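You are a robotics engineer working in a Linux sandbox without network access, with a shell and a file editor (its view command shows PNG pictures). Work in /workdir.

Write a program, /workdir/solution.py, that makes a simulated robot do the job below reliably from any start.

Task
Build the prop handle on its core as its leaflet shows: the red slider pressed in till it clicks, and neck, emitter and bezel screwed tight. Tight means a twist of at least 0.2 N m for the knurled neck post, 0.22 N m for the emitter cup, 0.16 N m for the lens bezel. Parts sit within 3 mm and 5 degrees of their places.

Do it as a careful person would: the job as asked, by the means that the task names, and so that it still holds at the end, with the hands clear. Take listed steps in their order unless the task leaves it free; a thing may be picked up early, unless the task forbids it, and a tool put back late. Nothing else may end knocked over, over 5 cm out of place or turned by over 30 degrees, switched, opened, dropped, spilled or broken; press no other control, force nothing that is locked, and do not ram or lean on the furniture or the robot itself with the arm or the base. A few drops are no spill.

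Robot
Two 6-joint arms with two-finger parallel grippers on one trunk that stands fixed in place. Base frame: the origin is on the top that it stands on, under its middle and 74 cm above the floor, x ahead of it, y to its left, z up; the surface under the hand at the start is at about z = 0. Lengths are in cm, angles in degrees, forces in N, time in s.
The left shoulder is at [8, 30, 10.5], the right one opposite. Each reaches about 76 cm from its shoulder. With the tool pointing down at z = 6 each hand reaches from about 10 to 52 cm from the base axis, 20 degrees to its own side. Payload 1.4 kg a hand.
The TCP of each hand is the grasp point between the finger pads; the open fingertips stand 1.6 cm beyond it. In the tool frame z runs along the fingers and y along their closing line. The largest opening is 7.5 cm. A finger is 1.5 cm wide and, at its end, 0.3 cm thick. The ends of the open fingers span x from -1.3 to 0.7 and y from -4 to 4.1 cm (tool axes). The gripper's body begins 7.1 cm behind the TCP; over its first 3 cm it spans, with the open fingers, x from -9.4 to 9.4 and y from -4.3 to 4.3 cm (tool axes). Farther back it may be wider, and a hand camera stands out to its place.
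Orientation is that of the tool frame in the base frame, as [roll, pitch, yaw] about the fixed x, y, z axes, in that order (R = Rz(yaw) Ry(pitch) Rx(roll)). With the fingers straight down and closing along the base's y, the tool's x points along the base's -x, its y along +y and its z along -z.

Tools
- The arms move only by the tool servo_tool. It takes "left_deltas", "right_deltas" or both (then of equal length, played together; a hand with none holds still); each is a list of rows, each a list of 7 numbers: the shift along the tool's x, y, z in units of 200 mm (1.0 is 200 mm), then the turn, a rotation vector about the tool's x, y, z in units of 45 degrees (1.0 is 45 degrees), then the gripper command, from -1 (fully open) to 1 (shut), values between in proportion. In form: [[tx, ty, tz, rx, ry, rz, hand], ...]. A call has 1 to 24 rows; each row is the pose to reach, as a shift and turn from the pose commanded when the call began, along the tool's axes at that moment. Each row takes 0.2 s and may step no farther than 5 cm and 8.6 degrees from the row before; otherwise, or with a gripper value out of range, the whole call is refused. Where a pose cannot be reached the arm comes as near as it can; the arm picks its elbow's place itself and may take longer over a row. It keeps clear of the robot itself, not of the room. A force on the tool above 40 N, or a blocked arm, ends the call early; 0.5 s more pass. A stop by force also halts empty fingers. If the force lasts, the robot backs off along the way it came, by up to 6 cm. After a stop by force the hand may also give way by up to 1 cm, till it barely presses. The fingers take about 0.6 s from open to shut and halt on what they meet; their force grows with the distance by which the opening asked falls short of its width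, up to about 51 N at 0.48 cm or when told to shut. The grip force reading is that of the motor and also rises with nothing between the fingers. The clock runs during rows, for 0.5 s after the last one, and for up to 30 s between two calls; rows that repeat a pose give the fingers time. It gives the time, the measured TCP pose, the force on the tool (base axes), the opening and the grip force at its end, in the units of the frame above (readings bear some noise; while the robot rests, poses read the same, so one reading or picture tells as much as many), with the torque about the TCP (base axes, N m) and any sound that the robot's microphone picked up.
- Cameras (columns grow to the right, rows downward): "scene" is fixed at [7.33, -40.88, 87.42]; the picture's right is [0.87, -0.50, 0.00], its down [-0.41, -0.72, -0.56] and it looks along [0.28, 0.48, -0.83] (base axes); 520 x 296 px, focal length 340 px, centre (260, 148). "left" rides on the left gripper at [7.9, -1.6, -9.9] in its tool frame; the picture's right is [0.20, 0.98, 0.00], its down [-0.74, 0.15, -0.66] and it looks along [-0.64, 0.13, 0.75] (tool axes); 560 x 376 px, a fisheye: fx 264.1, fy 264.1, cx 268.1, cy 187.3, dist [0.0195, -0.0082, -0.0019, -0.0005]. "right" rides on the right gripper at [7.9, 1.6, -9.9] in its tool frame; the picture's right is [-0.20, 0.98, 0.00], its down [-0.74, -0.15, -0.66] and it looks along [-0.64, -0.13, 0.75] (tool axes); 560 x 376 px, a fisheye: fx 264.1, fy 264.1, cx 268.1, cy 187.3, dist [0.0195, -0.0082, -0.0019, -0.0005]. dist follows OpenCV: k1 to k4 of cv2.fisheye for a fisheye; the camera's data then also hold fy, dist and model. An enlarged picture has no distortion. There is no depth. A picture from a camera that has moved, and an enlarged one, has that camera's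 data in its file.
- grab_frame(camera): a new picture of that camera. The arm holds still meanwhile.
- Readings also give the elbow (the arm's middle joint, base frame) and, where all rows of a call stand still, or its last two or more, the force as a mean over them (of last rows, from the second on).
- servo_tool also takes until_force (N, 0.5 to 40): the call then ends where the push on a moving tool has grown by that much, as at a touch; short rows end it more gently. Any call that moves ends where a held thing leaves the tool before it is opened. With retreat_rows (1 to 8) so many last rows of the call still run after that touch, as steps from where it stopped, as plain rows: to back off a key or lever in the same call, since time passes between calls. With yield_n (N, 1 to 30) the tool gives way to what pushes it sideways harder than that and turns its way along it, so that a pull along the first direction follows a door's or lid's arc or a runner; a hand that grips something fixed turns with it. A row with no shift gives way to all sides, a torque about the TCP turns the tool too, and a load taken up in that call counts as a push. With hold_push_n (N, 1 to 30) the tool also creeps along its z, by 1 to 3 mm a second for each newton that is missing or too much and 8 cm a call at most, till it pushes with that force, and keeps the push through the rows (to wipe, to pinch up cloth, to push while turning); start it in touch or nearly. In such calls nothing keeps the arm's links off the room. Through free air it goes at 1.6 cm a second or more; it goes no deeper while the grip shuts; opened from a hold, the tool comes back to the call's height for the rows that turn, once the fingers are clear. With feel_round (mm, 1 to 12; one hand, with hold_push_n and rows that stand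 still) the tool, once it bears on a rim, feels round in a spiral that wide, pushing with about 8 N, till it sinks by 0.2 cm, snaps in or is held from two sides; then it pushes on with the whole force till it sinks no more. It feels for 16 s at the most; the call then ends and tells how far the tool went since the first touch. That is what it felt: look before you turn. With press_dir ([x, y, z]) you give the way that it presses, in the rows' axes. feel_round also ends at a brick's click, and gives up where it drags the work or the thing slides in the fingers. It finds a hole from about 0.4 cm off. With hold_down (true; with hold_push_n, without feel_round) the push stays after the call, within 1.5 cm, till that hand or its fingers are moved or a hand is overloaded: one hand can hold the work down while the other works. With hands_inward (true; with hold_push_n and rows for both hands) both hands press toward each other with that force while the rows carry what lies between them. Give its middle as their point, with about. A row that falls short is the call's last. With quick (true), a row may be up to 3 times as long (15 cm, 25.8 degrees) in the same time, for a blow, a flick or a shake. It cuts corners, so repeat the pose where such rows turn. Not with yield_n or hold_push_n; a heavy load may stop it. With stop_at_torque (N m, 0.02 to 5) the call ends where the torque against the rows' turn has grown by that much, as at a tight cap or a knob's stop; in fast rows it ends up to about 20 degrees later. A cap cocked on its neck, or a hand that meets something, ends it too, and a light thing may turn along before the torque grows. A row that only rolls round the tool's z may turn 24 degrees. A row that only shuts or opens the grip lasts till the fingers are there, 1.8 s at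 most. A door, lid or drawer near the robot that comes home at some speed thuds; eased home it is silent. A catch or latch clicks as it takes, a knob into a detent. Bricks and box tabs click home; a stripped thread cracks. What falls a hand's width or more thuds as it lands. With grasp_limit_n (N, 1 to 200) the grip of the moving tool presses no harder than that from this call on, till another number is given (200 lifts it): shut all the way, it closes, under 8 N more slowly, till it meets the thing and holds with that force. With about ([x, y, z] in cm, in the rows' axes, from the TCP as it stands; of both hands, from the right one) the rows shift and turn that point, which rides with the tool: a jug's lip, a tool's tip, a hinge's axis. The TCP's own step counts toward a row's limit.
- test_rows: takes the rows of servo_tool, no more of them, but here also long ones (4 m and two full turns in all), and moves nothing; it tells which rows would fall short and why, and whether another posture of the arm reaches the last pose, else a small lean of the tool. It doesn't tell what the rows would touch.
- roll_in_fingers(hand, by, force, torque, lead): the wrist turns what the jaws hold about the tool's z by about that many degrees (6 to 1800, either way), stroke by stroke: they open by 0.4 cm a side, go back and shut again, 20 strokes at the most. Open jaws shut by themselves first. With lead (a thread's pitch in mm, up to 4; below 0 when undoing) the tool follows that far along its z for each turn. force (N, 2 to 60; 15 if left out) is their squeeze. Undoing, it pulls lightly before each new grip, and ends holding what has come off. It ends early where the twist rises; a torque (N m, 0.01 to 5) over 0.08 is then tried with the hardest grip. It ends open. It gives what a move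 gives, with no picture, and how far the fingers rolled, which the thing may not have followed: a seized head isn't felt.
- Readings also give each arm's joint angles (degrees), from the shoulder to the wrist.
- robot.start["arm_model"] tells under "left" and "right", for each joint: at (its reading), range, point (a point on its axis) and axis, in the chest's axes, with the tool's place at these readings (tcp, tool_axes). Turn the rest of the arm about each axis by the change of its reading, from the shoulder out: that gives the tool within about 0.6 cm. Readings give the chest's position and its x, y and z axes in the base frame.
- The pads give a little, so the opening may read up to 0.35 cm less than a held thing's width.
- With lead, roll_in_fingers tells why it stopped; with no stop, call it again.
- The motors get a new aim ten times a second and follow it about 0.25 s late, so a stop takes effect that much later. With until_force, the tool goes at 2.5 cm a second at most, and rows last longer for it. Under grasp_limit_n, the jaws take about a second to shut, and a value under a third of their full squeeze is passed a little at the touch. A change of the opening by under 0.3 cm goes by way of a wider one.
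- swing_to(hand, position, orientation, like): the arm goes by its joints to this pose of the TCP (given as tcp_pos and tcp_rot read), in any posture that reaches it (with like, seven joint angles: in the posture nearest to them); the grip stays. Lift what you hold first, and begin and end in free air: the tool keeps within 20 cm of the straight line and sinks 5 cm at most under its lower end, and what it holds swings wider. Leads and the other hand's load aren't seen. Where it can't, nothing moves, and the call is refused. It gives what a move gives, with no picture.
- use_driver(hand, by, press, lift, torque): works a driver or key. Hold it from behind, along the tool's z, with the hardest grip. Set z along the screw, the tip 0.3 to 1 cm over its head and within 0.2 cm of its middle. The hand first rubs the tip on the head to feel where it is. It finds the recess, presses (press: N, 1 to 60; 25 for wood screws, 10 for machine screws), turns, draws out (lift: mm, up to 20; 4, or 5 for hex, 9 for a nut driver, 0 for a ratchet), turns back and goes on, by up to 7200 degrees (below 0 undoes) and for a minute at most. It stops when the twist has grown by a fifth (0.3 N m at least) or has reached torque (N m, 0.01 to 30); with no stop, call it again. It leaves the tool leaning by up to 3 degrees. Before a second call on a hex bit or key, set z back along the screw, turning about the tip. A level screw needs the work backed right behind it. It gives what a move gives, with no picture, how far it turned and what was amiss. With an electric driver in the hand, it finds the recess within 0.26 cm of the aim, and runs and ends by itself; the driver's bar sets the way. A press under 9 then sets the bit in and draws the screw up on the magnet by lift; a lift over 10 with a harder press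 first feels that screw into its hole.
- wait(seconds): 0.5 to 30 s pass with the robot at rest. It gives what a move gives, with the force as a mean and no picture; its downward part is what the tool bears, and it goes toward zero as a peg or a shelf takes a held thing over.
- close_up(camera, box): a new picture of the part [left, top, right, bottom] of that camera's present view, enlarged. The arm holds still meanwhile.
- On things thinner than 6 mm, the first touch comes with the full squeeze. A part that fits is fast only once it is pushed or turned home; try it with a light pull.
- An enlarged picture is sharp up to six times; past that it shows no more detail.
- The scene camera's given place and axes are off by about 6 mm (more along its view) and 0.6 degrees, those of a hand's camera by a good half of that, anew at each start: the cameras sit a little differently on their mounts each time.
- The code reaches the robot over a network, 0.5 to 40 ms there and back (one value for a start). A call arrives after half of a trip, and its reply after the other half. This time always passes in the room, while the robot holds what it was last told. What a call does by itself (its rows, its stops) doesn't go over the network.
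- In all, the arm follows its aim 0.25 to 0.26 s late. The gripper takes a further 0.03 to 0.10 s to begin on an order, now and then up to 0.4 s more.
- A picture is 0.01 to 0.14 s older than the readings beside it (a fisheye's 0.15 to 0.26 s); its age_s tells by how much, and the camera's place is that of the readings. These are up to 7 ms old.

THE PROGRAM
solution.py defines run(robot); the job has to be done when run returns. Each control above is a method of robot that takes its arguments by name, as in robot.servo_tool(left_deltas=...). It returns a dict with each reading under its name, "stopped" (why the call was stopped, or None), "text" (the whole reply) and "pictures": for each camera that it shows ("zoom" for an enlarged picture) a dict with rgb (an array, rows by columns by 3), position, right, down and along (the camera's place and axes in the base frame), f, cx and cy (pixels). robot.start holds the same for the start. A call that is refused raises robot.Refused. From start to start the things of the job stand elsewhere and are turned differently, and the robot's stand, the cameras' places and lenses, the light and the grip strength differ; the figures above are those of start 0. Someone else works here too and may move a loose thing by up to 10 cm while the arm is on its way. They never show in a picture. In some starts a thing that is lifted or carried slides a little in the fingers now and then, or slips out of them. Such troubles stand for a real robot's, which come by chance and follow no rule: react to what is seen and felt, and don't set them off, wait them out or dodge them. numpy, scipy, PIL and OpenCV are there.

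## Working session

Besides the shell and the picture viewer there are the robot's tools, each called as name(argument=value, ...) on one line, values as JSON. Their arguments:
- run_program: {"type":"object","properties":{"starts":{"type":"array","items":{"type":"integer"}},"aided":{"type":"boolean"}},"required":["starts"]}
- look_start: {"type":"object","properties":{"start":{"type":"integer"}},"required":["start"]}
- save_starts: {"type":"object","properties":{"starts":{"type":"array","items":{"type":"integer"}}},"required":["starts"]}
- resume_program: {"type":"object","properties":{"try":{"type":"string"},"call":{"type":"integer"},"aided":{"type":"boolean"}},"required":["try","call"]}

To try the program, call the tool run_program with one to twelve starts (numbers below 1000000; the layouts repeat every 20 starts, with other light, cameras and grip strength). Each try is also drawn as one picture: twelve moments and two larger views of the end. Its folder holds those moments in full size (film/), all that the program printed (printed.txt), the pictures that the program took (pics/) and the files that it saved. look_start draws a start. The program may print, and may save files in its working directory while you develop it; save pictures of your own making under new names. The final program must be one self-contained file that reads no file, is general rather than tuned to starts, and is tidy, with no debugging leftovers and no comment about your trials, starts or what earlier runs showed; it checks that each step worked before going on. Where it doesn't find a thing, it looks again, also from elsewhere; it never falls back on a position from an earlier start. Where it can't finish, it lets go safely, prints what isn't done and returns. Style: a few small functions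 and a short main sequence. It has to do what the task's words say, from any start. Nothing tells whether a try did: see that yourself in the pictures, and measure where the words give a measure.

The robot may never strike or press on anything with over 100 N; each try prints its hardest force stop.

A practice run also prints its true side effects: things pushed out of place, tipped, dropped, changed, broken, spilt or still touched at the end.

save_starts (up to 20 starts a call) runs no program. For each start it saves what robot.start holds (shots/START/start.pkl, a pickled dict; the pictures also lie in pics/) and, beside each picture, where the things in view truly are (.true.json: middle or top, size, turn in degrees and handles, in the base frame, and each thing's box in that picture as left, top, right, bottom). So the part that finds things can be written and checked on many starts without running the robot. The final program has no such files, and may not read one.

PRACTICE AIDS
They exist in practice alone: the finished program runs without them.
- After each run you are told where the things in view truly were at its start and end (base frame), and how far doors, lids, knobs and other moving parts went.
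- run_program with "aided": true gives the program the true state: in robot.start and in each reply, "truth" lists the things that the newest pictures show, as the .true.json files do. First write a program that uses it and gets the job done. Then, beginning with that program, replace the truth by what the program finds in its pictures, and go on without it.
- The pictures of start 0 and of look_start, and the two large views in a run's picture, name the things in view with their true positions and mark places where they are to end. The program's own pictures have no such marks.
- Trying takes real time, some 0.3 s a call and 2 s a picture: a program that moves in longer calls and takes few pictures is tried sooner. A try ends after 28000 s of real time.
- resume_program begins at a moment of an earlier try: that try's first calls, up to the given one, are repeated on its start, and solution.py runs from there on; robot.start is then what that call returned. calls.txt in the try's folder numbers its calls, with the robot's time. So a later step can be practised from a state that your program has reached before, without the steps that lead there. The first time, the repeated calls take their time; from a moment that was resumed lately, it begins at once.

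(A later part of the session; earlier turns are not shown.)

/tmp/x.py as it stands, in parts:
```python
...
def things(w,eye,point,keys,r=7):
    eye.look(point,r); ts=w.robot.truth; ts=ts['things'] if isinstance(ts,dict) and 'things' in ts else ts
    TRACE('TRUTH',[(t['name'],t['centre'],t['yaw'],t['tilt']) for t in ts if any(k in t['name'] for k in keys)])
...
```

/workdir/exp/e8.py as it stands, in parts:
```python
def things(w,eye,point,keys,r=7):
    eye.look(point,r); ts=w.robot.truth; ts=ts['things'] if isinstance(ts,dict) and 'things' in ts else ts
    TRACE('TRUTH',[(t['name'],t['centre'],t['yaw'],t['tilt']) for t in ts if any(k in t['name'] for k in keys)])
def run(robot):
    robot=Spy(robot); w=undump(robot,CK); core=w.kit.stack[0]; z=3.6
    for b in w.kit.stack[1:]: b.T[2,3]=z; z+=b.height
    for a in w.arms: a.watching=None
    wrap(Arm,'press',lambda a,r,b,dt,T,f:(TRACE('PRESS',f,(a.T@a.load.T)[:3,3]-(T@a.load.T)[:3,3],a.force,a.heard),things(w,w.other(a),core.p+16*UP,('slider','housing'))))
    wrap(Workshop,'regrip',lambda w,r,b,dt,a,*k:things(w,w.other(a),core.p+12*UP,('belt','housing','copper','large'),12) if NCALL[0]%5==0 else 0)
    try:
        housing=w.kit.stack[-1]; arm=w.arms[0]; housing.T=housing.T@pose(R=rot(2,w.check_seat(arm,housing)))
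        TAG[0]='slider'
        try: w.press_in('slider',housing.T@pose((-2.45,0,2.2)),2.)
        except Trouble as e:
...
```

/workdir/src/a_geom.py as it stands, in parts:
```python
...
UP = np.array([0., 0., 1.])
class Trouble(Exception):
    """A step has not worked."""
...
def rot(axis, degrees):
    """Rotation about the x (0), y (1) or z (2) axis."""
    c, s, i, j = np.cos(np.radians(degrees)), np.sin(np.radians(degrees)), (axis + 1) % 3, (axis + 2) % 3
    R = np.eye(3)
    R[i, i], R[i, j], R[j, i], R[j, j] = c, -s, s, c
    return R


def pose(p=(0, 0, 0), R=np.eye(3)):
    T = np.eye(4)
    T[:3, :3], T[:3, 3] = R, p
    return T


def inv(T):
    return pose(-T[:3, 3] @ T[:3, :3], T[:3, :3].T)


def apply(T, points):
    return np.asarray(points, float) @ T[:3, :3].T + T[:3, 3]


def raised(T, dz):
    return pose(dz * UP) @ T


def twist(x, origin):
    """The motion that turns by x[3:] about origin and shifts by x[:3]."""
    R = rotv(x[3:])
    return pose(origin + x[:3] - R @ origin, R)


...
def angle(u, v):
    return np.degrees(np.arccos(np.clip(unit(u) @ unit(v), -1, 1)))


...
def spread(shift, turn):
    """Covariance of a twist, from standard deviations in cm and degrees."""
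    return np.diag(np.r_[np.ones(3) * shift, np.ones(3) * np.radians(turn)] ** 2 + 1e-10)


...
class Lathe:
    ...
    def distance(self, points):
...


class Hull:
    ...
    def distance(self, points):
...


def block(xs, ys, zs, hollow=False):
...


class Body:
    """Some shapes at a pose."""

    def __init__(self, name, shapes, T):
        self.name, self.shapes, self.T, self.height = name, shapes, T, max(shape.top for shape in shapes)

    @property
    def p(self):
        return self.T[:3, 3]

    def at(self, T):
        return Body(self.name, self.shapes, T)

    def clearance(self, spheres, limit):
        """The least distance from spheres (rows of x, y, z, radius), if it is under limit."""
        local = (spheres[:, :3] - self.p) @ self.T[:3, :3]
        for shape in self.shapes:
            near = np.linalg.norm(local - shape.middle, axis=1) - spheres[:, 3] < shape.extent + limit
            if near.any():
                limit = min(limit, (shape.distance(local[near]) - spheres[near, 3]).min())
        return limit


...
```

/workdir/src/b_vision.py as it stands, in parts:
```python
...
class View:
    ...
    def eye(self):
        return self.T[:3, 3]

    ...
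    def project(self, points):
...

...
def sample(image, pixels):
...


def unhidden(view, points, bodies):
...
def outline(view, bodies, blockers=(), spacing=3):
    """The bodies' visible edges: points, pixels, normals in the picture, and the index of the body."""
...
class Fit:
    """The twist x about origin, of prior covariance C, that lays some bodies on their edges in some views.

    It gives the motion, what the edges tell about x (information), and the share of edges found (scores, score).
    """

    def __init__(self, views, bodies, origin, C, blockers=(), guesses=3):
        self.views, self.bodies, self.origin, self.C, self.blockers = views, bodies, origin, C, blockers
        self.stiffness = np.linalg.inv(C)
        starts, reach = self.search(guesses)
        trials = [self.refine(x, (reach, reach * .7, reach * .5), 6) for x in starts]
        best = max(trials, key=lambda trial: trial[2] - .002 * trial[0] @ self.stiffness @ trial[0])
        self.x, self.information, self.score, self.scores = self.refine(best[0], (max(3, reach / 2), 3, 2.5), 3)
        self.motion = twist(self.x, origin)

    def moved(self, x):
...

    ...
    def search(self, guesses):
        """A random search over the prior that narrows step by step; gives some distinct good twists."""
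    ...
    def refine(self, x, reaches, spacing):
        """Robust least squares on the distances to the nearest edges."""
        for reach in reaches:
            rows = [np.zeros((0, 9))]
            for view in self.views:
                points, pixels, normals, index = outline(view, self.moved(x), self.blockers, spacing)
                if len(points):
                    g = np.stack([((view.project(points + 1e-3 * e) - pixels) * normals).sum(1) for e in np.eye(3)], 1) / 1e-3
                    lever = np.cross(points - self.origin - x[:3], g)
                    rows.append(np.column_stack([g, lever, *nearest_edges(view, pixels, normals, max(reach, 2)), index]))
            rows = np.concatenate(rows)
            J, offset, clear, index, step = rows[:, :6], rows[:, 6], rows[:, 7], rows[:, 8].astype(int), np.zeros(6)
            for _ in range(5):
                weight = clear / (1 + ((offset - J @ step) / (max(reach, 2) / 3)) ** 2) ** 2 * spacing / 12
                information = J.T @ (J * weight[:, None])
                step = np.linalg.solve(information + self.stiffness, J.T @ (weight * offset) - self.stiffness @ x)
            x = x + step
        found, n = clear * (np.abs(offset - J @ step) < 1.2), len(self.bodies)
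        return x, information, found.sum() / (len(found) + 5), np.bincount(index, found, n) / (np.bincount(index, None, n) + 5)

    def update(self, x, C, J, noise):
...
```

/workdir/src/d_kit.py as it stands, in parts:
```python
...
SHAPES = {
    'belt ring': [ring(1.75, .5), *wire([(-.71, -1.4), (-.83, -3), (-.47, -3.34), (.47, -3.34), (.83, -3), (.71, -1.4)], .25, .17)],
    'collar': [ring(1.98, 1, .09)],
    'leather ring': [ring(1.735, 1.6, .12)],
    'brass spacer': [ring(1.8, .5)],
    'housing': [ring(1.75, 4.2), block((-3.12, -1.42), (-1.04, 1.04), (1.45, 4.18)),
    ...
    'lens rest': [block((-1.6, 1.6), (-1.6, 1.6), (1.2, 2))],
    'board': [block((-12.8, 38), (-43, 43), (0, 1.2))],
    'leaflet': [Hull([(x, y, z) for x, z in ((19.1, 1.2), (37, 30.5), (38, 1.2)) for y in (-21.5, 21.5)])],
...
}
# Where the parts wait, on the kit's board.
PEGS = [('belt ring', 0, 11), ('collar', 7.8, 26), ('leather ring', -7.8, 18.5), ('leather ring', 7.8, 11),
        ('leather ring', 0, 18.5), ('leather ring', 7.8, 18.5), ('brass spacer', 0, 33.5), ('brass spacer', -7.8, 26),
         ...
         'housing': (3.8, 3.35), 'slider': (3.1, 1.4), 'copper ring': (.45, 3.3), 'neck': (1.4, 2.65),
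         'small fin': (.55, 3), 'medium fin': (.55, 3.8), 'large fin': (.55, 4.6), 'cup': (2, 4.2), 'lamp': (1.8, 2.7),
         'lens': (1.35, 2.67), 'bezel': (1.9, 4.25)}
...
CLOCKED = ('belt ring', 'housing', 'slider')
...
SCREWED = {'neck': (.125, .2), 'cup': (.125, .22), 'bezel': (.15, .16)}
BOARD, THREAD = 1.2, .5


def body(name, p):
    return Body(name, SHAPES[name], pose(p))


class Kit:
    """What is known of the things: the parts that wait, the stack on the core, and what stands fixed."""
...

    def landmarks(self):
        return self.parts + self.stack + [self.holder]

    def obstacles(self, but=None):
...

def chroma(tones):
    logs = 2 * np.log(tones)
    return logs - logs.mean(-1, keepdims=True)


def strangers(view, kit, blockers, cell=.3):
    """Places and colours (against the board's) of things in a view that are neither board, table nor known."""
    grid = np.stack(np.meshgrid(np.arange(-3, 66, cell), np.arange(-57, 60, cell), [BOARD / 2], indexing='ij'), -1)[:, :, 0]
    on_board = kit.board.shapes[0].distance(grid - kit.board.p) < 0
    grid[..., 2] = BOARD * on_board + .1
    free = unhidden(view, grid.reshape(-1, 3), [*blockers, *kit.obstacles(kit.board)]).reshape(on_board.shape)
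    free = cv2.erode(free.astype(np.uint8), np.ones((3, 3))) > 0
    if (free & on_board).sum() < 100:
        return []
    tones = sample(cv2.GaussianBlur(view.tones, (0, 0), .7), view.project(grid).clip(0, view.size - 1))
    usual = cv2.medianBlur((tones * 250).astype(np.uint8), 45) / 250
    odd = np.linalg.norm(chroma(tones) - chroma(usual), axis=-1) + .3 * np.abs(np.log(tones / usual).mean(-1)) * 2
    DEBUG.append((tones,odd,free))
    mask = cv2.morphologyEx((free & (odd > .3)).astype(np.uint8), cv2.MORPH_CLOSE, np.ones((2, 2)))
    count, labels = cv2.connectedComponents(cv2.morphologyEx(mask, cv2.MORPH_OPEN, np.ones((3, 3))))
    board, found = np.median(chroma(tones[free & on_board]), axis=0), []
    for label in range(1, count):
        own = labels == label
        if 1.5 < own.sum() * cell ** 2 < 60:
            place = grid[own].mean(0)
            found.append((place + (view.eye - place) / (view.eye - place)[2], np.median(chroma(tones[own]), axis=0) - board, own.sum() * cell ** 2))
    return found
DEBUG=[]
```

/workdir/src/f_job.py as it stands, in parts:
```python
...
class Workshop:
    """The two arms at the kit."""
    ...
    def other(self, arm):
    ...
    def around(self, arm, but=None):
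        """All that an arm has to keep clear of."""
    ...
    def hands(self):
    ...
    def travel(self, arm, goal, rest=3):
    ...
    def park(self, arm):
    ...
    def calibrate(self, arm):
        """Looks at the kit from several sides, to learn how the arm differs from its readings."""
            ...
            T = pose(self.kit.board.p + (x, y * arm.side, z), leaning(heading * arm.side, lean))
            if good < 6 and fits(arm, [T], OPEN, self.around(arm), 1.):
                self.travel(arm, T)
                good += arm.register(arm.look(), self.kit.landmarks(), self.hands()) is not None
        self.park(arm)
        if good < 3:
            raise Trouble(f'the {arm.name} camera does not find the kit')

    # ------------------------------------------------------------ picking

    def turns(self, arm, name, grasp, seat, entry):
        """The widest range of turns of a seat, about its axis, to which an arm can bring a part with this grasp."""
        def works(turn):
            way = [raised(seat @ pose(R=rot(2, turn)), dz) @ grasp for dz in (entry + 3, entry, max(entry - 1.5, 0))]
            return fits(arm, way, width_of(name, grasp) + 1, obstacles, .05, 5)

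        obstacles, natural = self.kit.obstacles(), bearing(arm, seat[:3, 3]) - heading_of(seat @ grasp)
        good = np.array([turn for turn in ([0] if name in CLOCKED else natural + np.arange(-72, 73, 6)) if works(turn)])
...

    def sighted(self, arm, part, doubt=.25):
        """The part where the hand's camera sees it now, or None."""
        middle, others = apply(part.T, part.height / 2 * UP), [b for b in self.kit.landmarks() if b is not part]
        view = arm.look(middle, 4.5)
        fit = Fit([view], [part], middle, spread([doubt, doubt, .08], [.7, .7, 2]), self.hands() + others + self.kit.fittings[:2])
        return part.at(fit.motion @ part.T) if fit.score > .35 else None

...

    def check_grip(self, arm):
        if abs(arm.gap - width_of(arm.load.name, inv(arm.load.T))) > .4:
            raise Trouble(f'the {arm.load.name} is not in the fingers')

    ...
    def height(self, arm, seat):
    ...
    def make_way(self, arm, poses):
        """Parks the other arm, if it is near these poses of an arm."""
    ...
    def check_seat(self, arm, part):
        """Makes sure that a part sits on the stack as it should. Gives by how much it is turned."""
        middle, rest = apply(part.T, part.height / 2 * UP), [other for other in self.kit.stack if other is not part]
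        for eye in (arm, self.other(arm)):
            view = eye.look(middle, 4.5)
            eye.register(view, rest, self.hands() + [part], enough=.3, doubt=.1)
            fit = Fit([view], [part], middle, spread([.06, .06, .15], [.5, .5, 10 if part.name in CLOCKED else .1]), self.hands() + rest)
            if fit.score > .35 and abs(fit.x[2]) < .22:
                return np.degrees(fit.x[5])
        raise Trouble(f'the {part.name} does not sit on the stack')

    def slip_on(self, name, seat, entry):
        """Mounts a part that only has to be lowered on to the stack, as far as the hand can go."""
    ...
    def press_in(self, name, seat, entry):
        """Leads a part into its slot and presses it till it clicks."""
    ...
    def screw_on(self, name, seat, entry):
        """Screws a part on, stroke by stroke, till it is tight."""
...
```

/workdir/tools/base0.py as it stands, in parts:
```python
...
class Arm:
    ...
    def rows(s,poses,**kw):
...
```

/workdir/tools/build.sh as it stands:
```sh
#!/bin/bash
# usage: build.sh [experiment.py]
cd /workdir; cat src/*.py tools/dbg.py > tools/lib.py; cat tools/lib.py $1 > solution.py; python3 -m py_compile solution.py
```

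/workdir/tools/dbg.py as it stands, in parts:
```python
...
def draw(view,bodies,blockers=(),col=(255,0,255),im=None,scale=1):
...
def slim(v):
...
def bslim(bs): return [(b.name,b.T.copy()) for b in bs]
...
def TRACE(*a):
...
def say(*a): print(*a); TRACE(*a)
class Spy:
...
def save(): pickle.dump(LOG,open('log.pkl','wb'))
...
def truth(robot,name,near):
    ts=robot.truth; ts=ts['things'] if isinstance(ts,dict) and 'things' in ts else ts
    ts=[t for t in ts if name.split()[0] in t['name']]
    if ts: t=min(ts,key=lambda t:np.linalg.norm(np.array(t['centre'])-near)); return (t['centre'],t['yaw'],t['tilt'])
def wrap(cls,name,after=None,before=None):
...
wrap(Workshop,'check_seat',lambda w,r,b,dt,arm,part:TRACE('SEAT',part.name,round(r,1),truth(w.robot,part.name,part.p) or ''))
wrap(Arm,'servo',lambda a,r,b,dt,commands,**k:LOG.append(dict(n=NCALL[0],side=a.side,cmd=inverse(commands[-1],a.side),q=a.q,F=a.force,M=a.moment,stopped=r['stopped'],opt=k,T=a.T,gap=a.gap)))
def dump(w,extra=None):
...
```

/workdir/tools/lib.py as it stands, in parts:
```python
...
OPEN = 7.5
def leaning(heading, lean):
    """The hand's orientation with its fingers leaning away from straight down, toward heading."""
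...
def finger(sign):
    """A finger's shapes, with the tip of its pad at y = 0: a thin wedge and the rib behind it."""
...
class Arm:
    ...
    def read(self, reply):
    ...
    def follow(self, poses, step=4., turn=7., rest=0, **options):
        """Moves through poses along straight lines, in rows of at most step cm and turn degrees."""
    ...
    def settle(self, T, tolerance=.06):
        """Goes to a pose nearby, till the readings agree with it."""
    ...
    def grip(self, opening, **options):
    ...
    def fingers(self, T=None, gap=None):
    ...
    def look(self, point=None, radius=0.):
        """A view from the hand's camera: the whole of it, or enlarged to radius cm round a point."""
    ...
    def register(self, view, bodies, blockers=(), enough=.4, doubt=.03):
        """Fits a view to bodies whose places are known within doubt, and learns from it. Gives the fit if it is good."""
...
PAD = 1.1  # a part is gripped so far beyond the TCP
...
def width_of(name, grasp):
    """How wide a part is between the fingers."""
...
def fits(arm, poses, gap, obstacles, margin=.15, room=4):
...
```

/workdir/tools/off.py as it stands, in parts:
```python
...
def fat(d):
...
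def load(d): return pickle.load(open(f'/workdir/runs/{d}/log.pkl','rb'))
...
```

View /workdir/v/a.png

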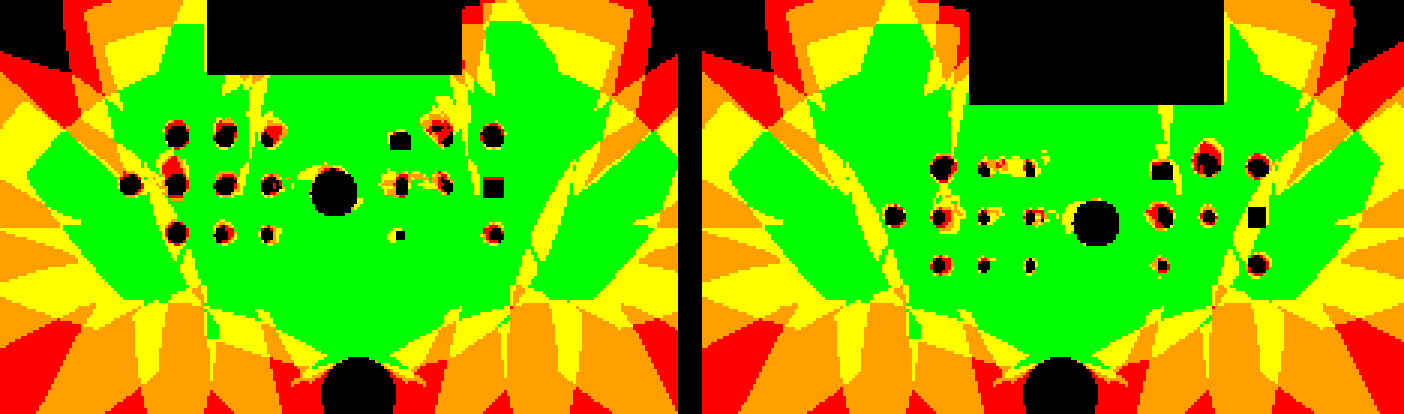

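```bash
cd /workdir; export OMP_NUM_THREADS=1 OPENBLAS_NUM_THREADS=1; python3 - <<'E'
p='src/d_kit.py'; s=open(p).read()
s=s.replace("block((-12.8, 38), (-43, 43), (0, 1.2))","block((-13.3, 38), (-43, 43), (0, 1.2))")
s=s.replace("'lamp': (1.8, 2.7)","'lamp': (2, 2.7)")
s=s.replace("# Where the parts wait, on the kit's board.\n","""# The leaflet: the parts in their order, and the height of each one's foot on the core.
LEAFLET = [('belt ring', 3.6), ('collar', 4.1), ('leather ring', 5.1), ('brass spacer', 6.7), ('leather ring', 7.2),
           ('brass spacer', 8.8), ('leather ring', 9.3), ('brass spacer', 10.9), ('leather ring', 11.4), ('housing', 13),
           ('slider', 15.2), ('copper ring', 17.2), ('neck', 17.9), ('small fin', 19.7), ('medium fin', 20.7),
           ('large fin', 21.7), ('cup', 22.7), ('lamp', 24.5), ('lens', 26.2), ('bezel', 25.2)]
# Where the parts wait, on the kit's board. Lamp, lens and bezel lie anywhere.
""")
s=s.replace("BOARD, THREAD = 1.2, .5\n","""BOARD, THREAD = 1.2, .5
# The parts' colours (see chroma) less the board's; the others are grey.
GREY, COLOURS = (-.2, 0, .2), {'leather ring': (.15, -.07, -.08), 'brass spacer': (.21, .17, -.38), 'neck': (.29, .17, -.46),
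                               'slider': (.62, -.29, -.33), 'copper ring': (.33, 0, -.33), 'lamp': (-.55, -.05, .6),
                               'lens': (-.42, .35, .07), 'bezel': (.37, -.04, -.33)}
# The tilts at which a part can come to rest, besides upright.
TILTS = {'lamp': (180, 90), 'lens': (50, 130), 'bezel': (180, 90)}
""")
a=s.index("def chroma(")
s=s[:a]+'''def chroma(tones):
    """The logarithms of a colour's channels, less their mean."""
    logs = 2 * np.log(tones)
    return logs - logs.mean(-1, keepdims=True)


def strangers(view, kit, blockers, cell=.3):
    """Places and colours of the things in a view that are neither board nor table nor known."""
    grid = np.stack(np.meshgrid(np.arange(-3, 66, cell), np.arange(-57, 60, cell), [0], indexing='ij'), -1)[:, :, 0]
    grid[..., 2] = kit.ground(grid) + .1
    free = np.linalg.norm(grid - view.eye, axis=-1) < 50
    free[free] = unhidden(view, grid[free], [*blockers, *kit.obstacles(kit.board)])
    free = cv2.erode(free.astype(np.uint8), np.ones((3, 3))) > 0
    tones = sample(cv2.GaussianBlur(view.tones, (0, 0), .7), view.project(grid).clip(0, view.size - 1))
    usual, on_board = cv2.medianBlur((tones * 250).astype(np.uint8), 45) / 250, free & (grid[..., 2] > BOARD)
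    odd = np.linalg.norm(chroma(tones) - chroma(usual), axis=-1) + .6 * np.abs(np.log(tones / usual).mean(-1))
    mask = cv2.morphologyEx((free & (odd > .27)).astype(np.uint8), cv2.MORPH_CLOSE, np.ones((2, 2)))
    count, labels = cv2.connectedComponents(cv2.morphologyEx(mask, cv2.MORPH_OPEN, np.ones((3, 3))))
    blobs = [labels == label for label in range(1, count) if on_board.sum() > 100]
    return [(grid[blob].mean(0), np.median(chroma(tones[blob]), axis=0) - np.median(chroma(tones[on_board]), axis=0))
            for blob in blobs if 2.5 < blob.sum() * cell ** 2 < 70]


def corners_of(shapes):
    """Points whose hull covers some shapes."""
    turns = [rot(2, degrees) for degrees in range(0, 360, 15)]
    return np.concatenate([shape.corners if isinstance(shape, Hull) else [R @ (r, 0, z) for R in turns for r, z in shape.profile]
                           for shape in shapes])


def resting(name, R, place):
    """A part that is turned by R and stands with its middle over a place."""
    corners = corners_of(SHAPES[name]) @ R.T
    return Body(name, SHAPES[name], pose(place - [*(corners.min(0) + corners.max(0))[:2] / 2, corners[:, 2].min()], R))


def recognise(view, name, spot, kit, blockers):
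    """A part as it lies, if a view shows it in front of a spot on the ground."""
    trials = []
    for tilt in (0, *TILTS.get(name, ())):
        for yaw in range(0, 360, 30 if tilt % 180 or name in CLOCKED else 360):
            R, slope = rot(2, yaw) @ rot(1, tilt), (view.eye - spot) / (view.eye - spot)[2]
            rise = resting(name, R, spot * [1, 1, 0]).middle[2]
            ground = kit.ground(spot + slope * (rise + BOARD / 2 - spot[2]), .5)
            part = resting(name, R, spot + slope * (rise + ground - spot[2]) - rise * UP)
            fit = Fit([view], [part], part.middle, spread([.5, .5, .04], [1, 1, 12]), [*blockers, *kit.obstacles()], guesses=2)
            trials.append((fit.count * (fit.score - .4), part.at(level(fit, part.middle) @ part.T)))
    evidence, part = max(trials, key=lambda trial: trial[0])
    return part if evidence > 4 else None


def level(fit, origin):
    """A fit's motion without its tilt."""
    return twist(fit.x * [1, 1, 1, 0, 0, 1], origin)


'''
s=s.replace('''    def landmarks(self):
''','''    def ground(self, points, overhang=0.):
        """The height of the board or the table under some points."""
        return BOARD * (self.board.shapes[0].distance(points * [1, 1, 0] - self.board.p + BOARD / 2 * UP) < overhang)

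    def landmarks(self):
''')
open(p,'w').write(s)
p='src/a_geom.py'; s=open(p).read()
s=s.replace('''    def at(self, T):
''','''    @property
    def middle(self):
        return apply(self.T, self.height / 2 * UP)

    def at(self, T):
''')
open(p,'w').write(s)
p='src/b_vision.py'; s=open(p).read()
s=s.replace("self.x, self.information, self.score, self.scores = ","self.x, self.information, self.score, self.count = ")
s=s.replace("""        found, n = clear * (np.abs(offset - J @ step) < 1.2), len(self.bodies)
        return x, information, found.sum() / (len(found) + 5), np.bincount(index, found, n) / (np.bincount(index, None, n) + 5)
""","""        return x, information, (clear * (np.abs(offset - J @ step) < 1.2)).sum() / (len(J) + 5), len(J)
""")
s=s.replace("rows = [np.zeros((0, 9))]","rows = [np.zeros((0, 8))]").replace("points, pixels, normals, index = outline(view, self.moved(x), self.blockers, spacing)","points, pixels, normals, _ = outline(view, self.moved(x), self.blockers, spacing)")
s=s.replace("max(reach, 2)), index]))","max(reach, 2))]))").replace("J, offset, clear, index, step = rows[:, :6], rows[:, 6], rows[:, 7], rows[:, 8].astype(int), np.zeros(6)","J, offset, clear, step = rows[:, :6], rows[:, 6], rows[:, 7], np.zeros(6)")
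s=s.replace("and the share of edges found (scores, score).","and the share found (score) of all edge points (count).")
open(p,'w').write(s)

p='src/f_job.py'; s=open(p).read()
s=s.replace('''    # ------------------------------------------------------------ picking
''','''    def search(self, names):
        """Looks over the table from one place after another, till it has found these parts."""
        names = list(names)
        for x, y, z, heading in [(20, 16, 15, -30), (26, 26, 15, 0), (24, 20, 15, -85), (26, 36, 14, 55), (38, 24, 14, -60),
                                 (26, 20, 13, -125), (24, 40, 12, 100)]:
            for arm in self.arms[::-1]:
                T = pose((x, y * arm.side, z), leaning(heading * arm.side, 0))
                if names and fits(arm, [T], OPEN, self.kit.obstacles(), 1., 2):
                    self.make_way(arm, [T])
                    arm.opening = OPEN
                    self.travel(arm, T)
                    self.spot(arm, names)
        if names:
            raise Trouble(f'not found: {", ".join(names)}')

    def spot(self, arm, names):
        """Takes a close look at what has the colour of a missing part. What it finds, it strikes off the names."""
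        view, blockers = arm.look(), arm.fingers() + self.around(arm)[-1:]
        arm.register(view, self.kit.landmarks(), blockers)
        for spot, colour in strangers(view, self.kit, blockers):
            for name in [name for name in names if np.linalg.norm(colour - COLOURS.get(name, GREY)) < .3]:
                part = recognise(arm.look(spot, 5), name, spot, self.kit, blockers)
                if part:
                    self.kit.parts.append(part)
                    names.remove(name)
                    break

    # ------------------------------------------------------------ picking
''')
a=s.index("    def sighted("); b=s.index("    def check_grip(")
s=s[:a]+'''    def sighted(self, arm, part):
        """The part where the hand's camera sees it now, or None."""
        others = [other for other in self.kit.landmarks() if other is not part]
        fit = Fit([arm.look(part.middle, 4.5)], [part], part.middle, spread([.4, .4, .08], [.7, .7, 3]),
                  self.hands() + others + self.kit.fittings[:3] + [self.kit.board])
        return part.at(level(fit, part.middle) @ part.T) if fit.score > .35 else None

    def pick(self, arm, part, grasp):
        arm.opening = width_of(part.name, grasp) + 1.6
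        self.travel(arm, raised(part.T @ grasp, 4))
        arm.register(arm.look(), self.kit.landmarks(), self.hands())
        seen = self.sighted(arm, part)
        self.kit.parts.remove(part)
        if seen is None:
            raise Trouble(f'the {part.name} is not where it was')
        G = seen.T @ grasp
        arm.follow([raised(G, 1.2)], step=1.5, rest=1)
        if arm.follow([G], step=.4, until_force=8)['stopped']:
            arm.follow([raised(G, 4)])
            raise Trouble(f'the fingers met something at the {part.name}')
        arm.settle(G, .12)
        arm.grip(0, grasp_limit_n=200)
        arm.load = part.at(inv(arm.T) @ seen.T)
        arm.load.T[1, 3] -= apply(arm.load.T @ grasp, PAD * UP)[1]
        arm.follow([raised(arm.T, 1.8)], step=.6, free=False)
        arm.follow([raised(arm.target, 4)], step=2)
        self.check_grip(arm)

'''+s[b:]
s=s.replace("middle, rest = apply(part.T, part.height / 2 * UP), [other","middle, rest = part.middle, [other")
s+='''
    def mount(self, name, height):
        """Mounts the next part, with its foot at this height."""
        seat = raised(self.kit.stack[0].T, height)
        entry = max(part.p[2] + part.height for part in self.kit.stack) - height
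        if name == 'slider':
            housing = self.kit.stack[-1]
            self.press_in(name, housing.T @ pose((-2.45, 0, height - housing.p[2])), housing.p[2] + housing.height - height)
        elif name in SCREWED:
            self.screw_on(name, seat, entry)
        else:
            self.slip_on(name, seat, entry)
'''
open(p,'w').write(s)
p='tools/dbg.py'; s=open(p).read()
s=s.replace("wrap(Arm,'servo'","""def things(w,eye,point,keys,r=7):
    eye.look(point,r); ts=w.robot.truth; ts=ts['things'] if isinstance(ts,dict) and 'things' in ts else ts
    TRACE('TRUTH',[(t['name'],t['centre'],t['yaw'],t['tilt']) for t in ts if any(k in t['name'] for k in keys)])
_rec=recognise
def recognise(view,name,spot,kit,blockers):
    global OFFLINE
    was,OFFLINE=OFFLINE,True; t=time.process_time(); p=_rec(view,name,spot,kit,blockers); OFFLINE=was
    if not was:
        os.makedirs('rec',exist_ok=True); pickle.dump(dict(view=slim(view),name=name,spot=spot,K=kit.board.p[:2],parts=bslim(kit.parts),stack=bslim(kit.stack)),open(f'rec/{NCALL[0]:04d}.pkl','wb'))
        cv2.imwrite(f'rec/{NCALL[0]:04d}.jpg',draw(view,[p] if p else [body('peg',spot-2*UP)],blockers)[::-1,::-1,::-1])
        TRACE('RECOGNISE',name,spot,p and (p.middle,round(angle(p.T[:3,2],UP))),'cpu',round(time.process_time()-t,1))
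    return p
wrap(Arm,'servo'""")
s=s.replace("    return True\n","")
s=s.replace("ts=[t for t in ts if name.split()[0] in t['name']]","ts=[t for t in ts if name.split()[0] in t['name'] and not (name=='lens' and 'bezel' in t['name'])]")
open(p,'w').write(s)
E
cat > exp/e9.py <<'E'
def run(robot):
    robot=Spy(robot); w=Workshop(robot); core=w.kit.stack[0]
    wrap(Arm,'press',lambda a,r,b,dt,T,f:(TRACE('PRESS',f,(a.T@a.load.T)[:3,3]-(T@a.load.T)[:3,3],a.force,a.heard),things(w,w.other(a),core.p+16*UP,('slider','housing'))))
    wrap(Workshop,'tighten',lambda w,r,b,dt,a,*k:TRACE('TIGHT',r,k[-1]))
    done=[]
    try:
        for a in w.arms: w.calibrate(a)
        try: w.search(['lamp','lens','bezel'])
        except Trouble as e: say('TROUBLE',e)
        for i,(name,z) in enumerate(LEAFLET):
            TAG[0]=name; dump(w,i)
            for attempt in range(2):
                try:
                    if not any(p.name==name for p in w.kit.parts): w.search([name])
                    w.mount(name,z); break
                except Trouble as e:
                    say('TROUBLE',name,e)
                    if w.kit.stack[-1].name==name: break
                    if attempt or any(a.load for a in w.arms): raise
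            done.append(name)
        for a in w.arms: w.park(a)
    except Trouble as e: pass
    say('done',len(done)); save()
    r=robot.grab_frame(camera='scene')
E
tools/build.sh exp/e9.py; cat > /tmp/t.py <<'E'
import sys; sys.path.insert(0,'tools')
from off import *
ims=[]
for run,s,n in (('019_start0',0,10),('019_start2',2,11),('019_start13',13,12),('019_start3',3,13)):
    d=pickle.load(open(f'runs/{run}/fits/{n:03d}.pkl','rb')); v=fat(d['views'][0]); v.T=inv(twist(d['x'],d['origin']))@v.T
    K=[T for nm,T in d['bodies'] if nm=='core'][0][:2,3]+(.8,-.07); kit=Kit(K)
    bl=[Body('finger',finger(sg),T) for (nm,T),sg in zip(d['blockers'],(-1,1,-1,1))]
    for p,c in strangers(v,kit,bl):
        for name in ('lamp','lens','bezel'):
            if np.linalg.norm(c-COLOURS[name])<.3:
                t=time.time(); r=recognise(v,name,p,kit,bl); print(run,name,p,r and (r.middle,r.T[2,2]),time.time()-t)
E
python3 /tmp/t.py; python3 tools/plan.py | head -2
```

```text
019_start0 lens [48.05  2.71  1.3 ] (array([46.72,  1.27,  2.22]), np.float64(1.0)) 2.971405267715454
019_start0 lamp [ 53.65 -20.12   1.3 ] (array([ 51.58, -20.34,   2.34]), np.float64(1.0)) 1.2490124702453613
019_start2 lens [18.37 -6.76  1.3 ] (array([17.73, -8.42,  2.43]), np.float64(-0.6427876096865395)) 2.836676597595215
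019_start13 lamp [47.6  -6.55  1.3 ] (array([45.89, -6.88,  2.34]), np.float64(1.0)) 1.0961294174194336
019_start3 lens [36.92  6.73  1.3 ] (array([35.7 ,  5.03,  2.49]), np.float64(0.6427876096865395)) 2.097588539123535
0 2.2 belt l -72/40>-72[1]; coll l -18/40>-43[19]; leat l -54/40>-43[19]; bras l 18/40>-43[19]; leat l -18/40>-43[19]; bras l -54/40>-43[19]; leat l -18/40>-43[19]; bras l -54/40>-43[19]; leat l -18/40>-43[19]; hous l -18/40>-18[1]; slid r 90/40>90[1]; copp r 54/40>21[7]; neck r 18/40>39[13]; smal r 54/40>51[11]; medi r 18/40>51[11]; larg r 54/40>51[11]; cup r 18/45>51[13]
1 4.7 belt l -72/40>-72[1]; coll l 18/40>-37[19]; leat l 18/40>-37[19]; bras l 18/40>-37[19]; leat l -18/40>-37[19]; bras l 54/40>-37[19]; leat l -18/40>-37[19]; bras l -54/40>-37[19]; leat l -18/40>-37[19]; hous l -18/40>-18[1]; slid r 90/40>90[1]; copp r 18/40>25[5]; neck l -54/40>-28[16]; smal r 54/45>55[11]; medi r 18/45>55[11]; larg l -54/40>-37[15]; cup l -54/40>-37[13]
```

```bash
cd /workdir; sed -i 's/trials.append((fit.count \* (fit.score - .4), /trials.append((fit.count * (fit.score - (.45 if tilt else .35)), /' src/d_kit.py; tools/build.sh exp/e9.py
```

```text
(no output)
```

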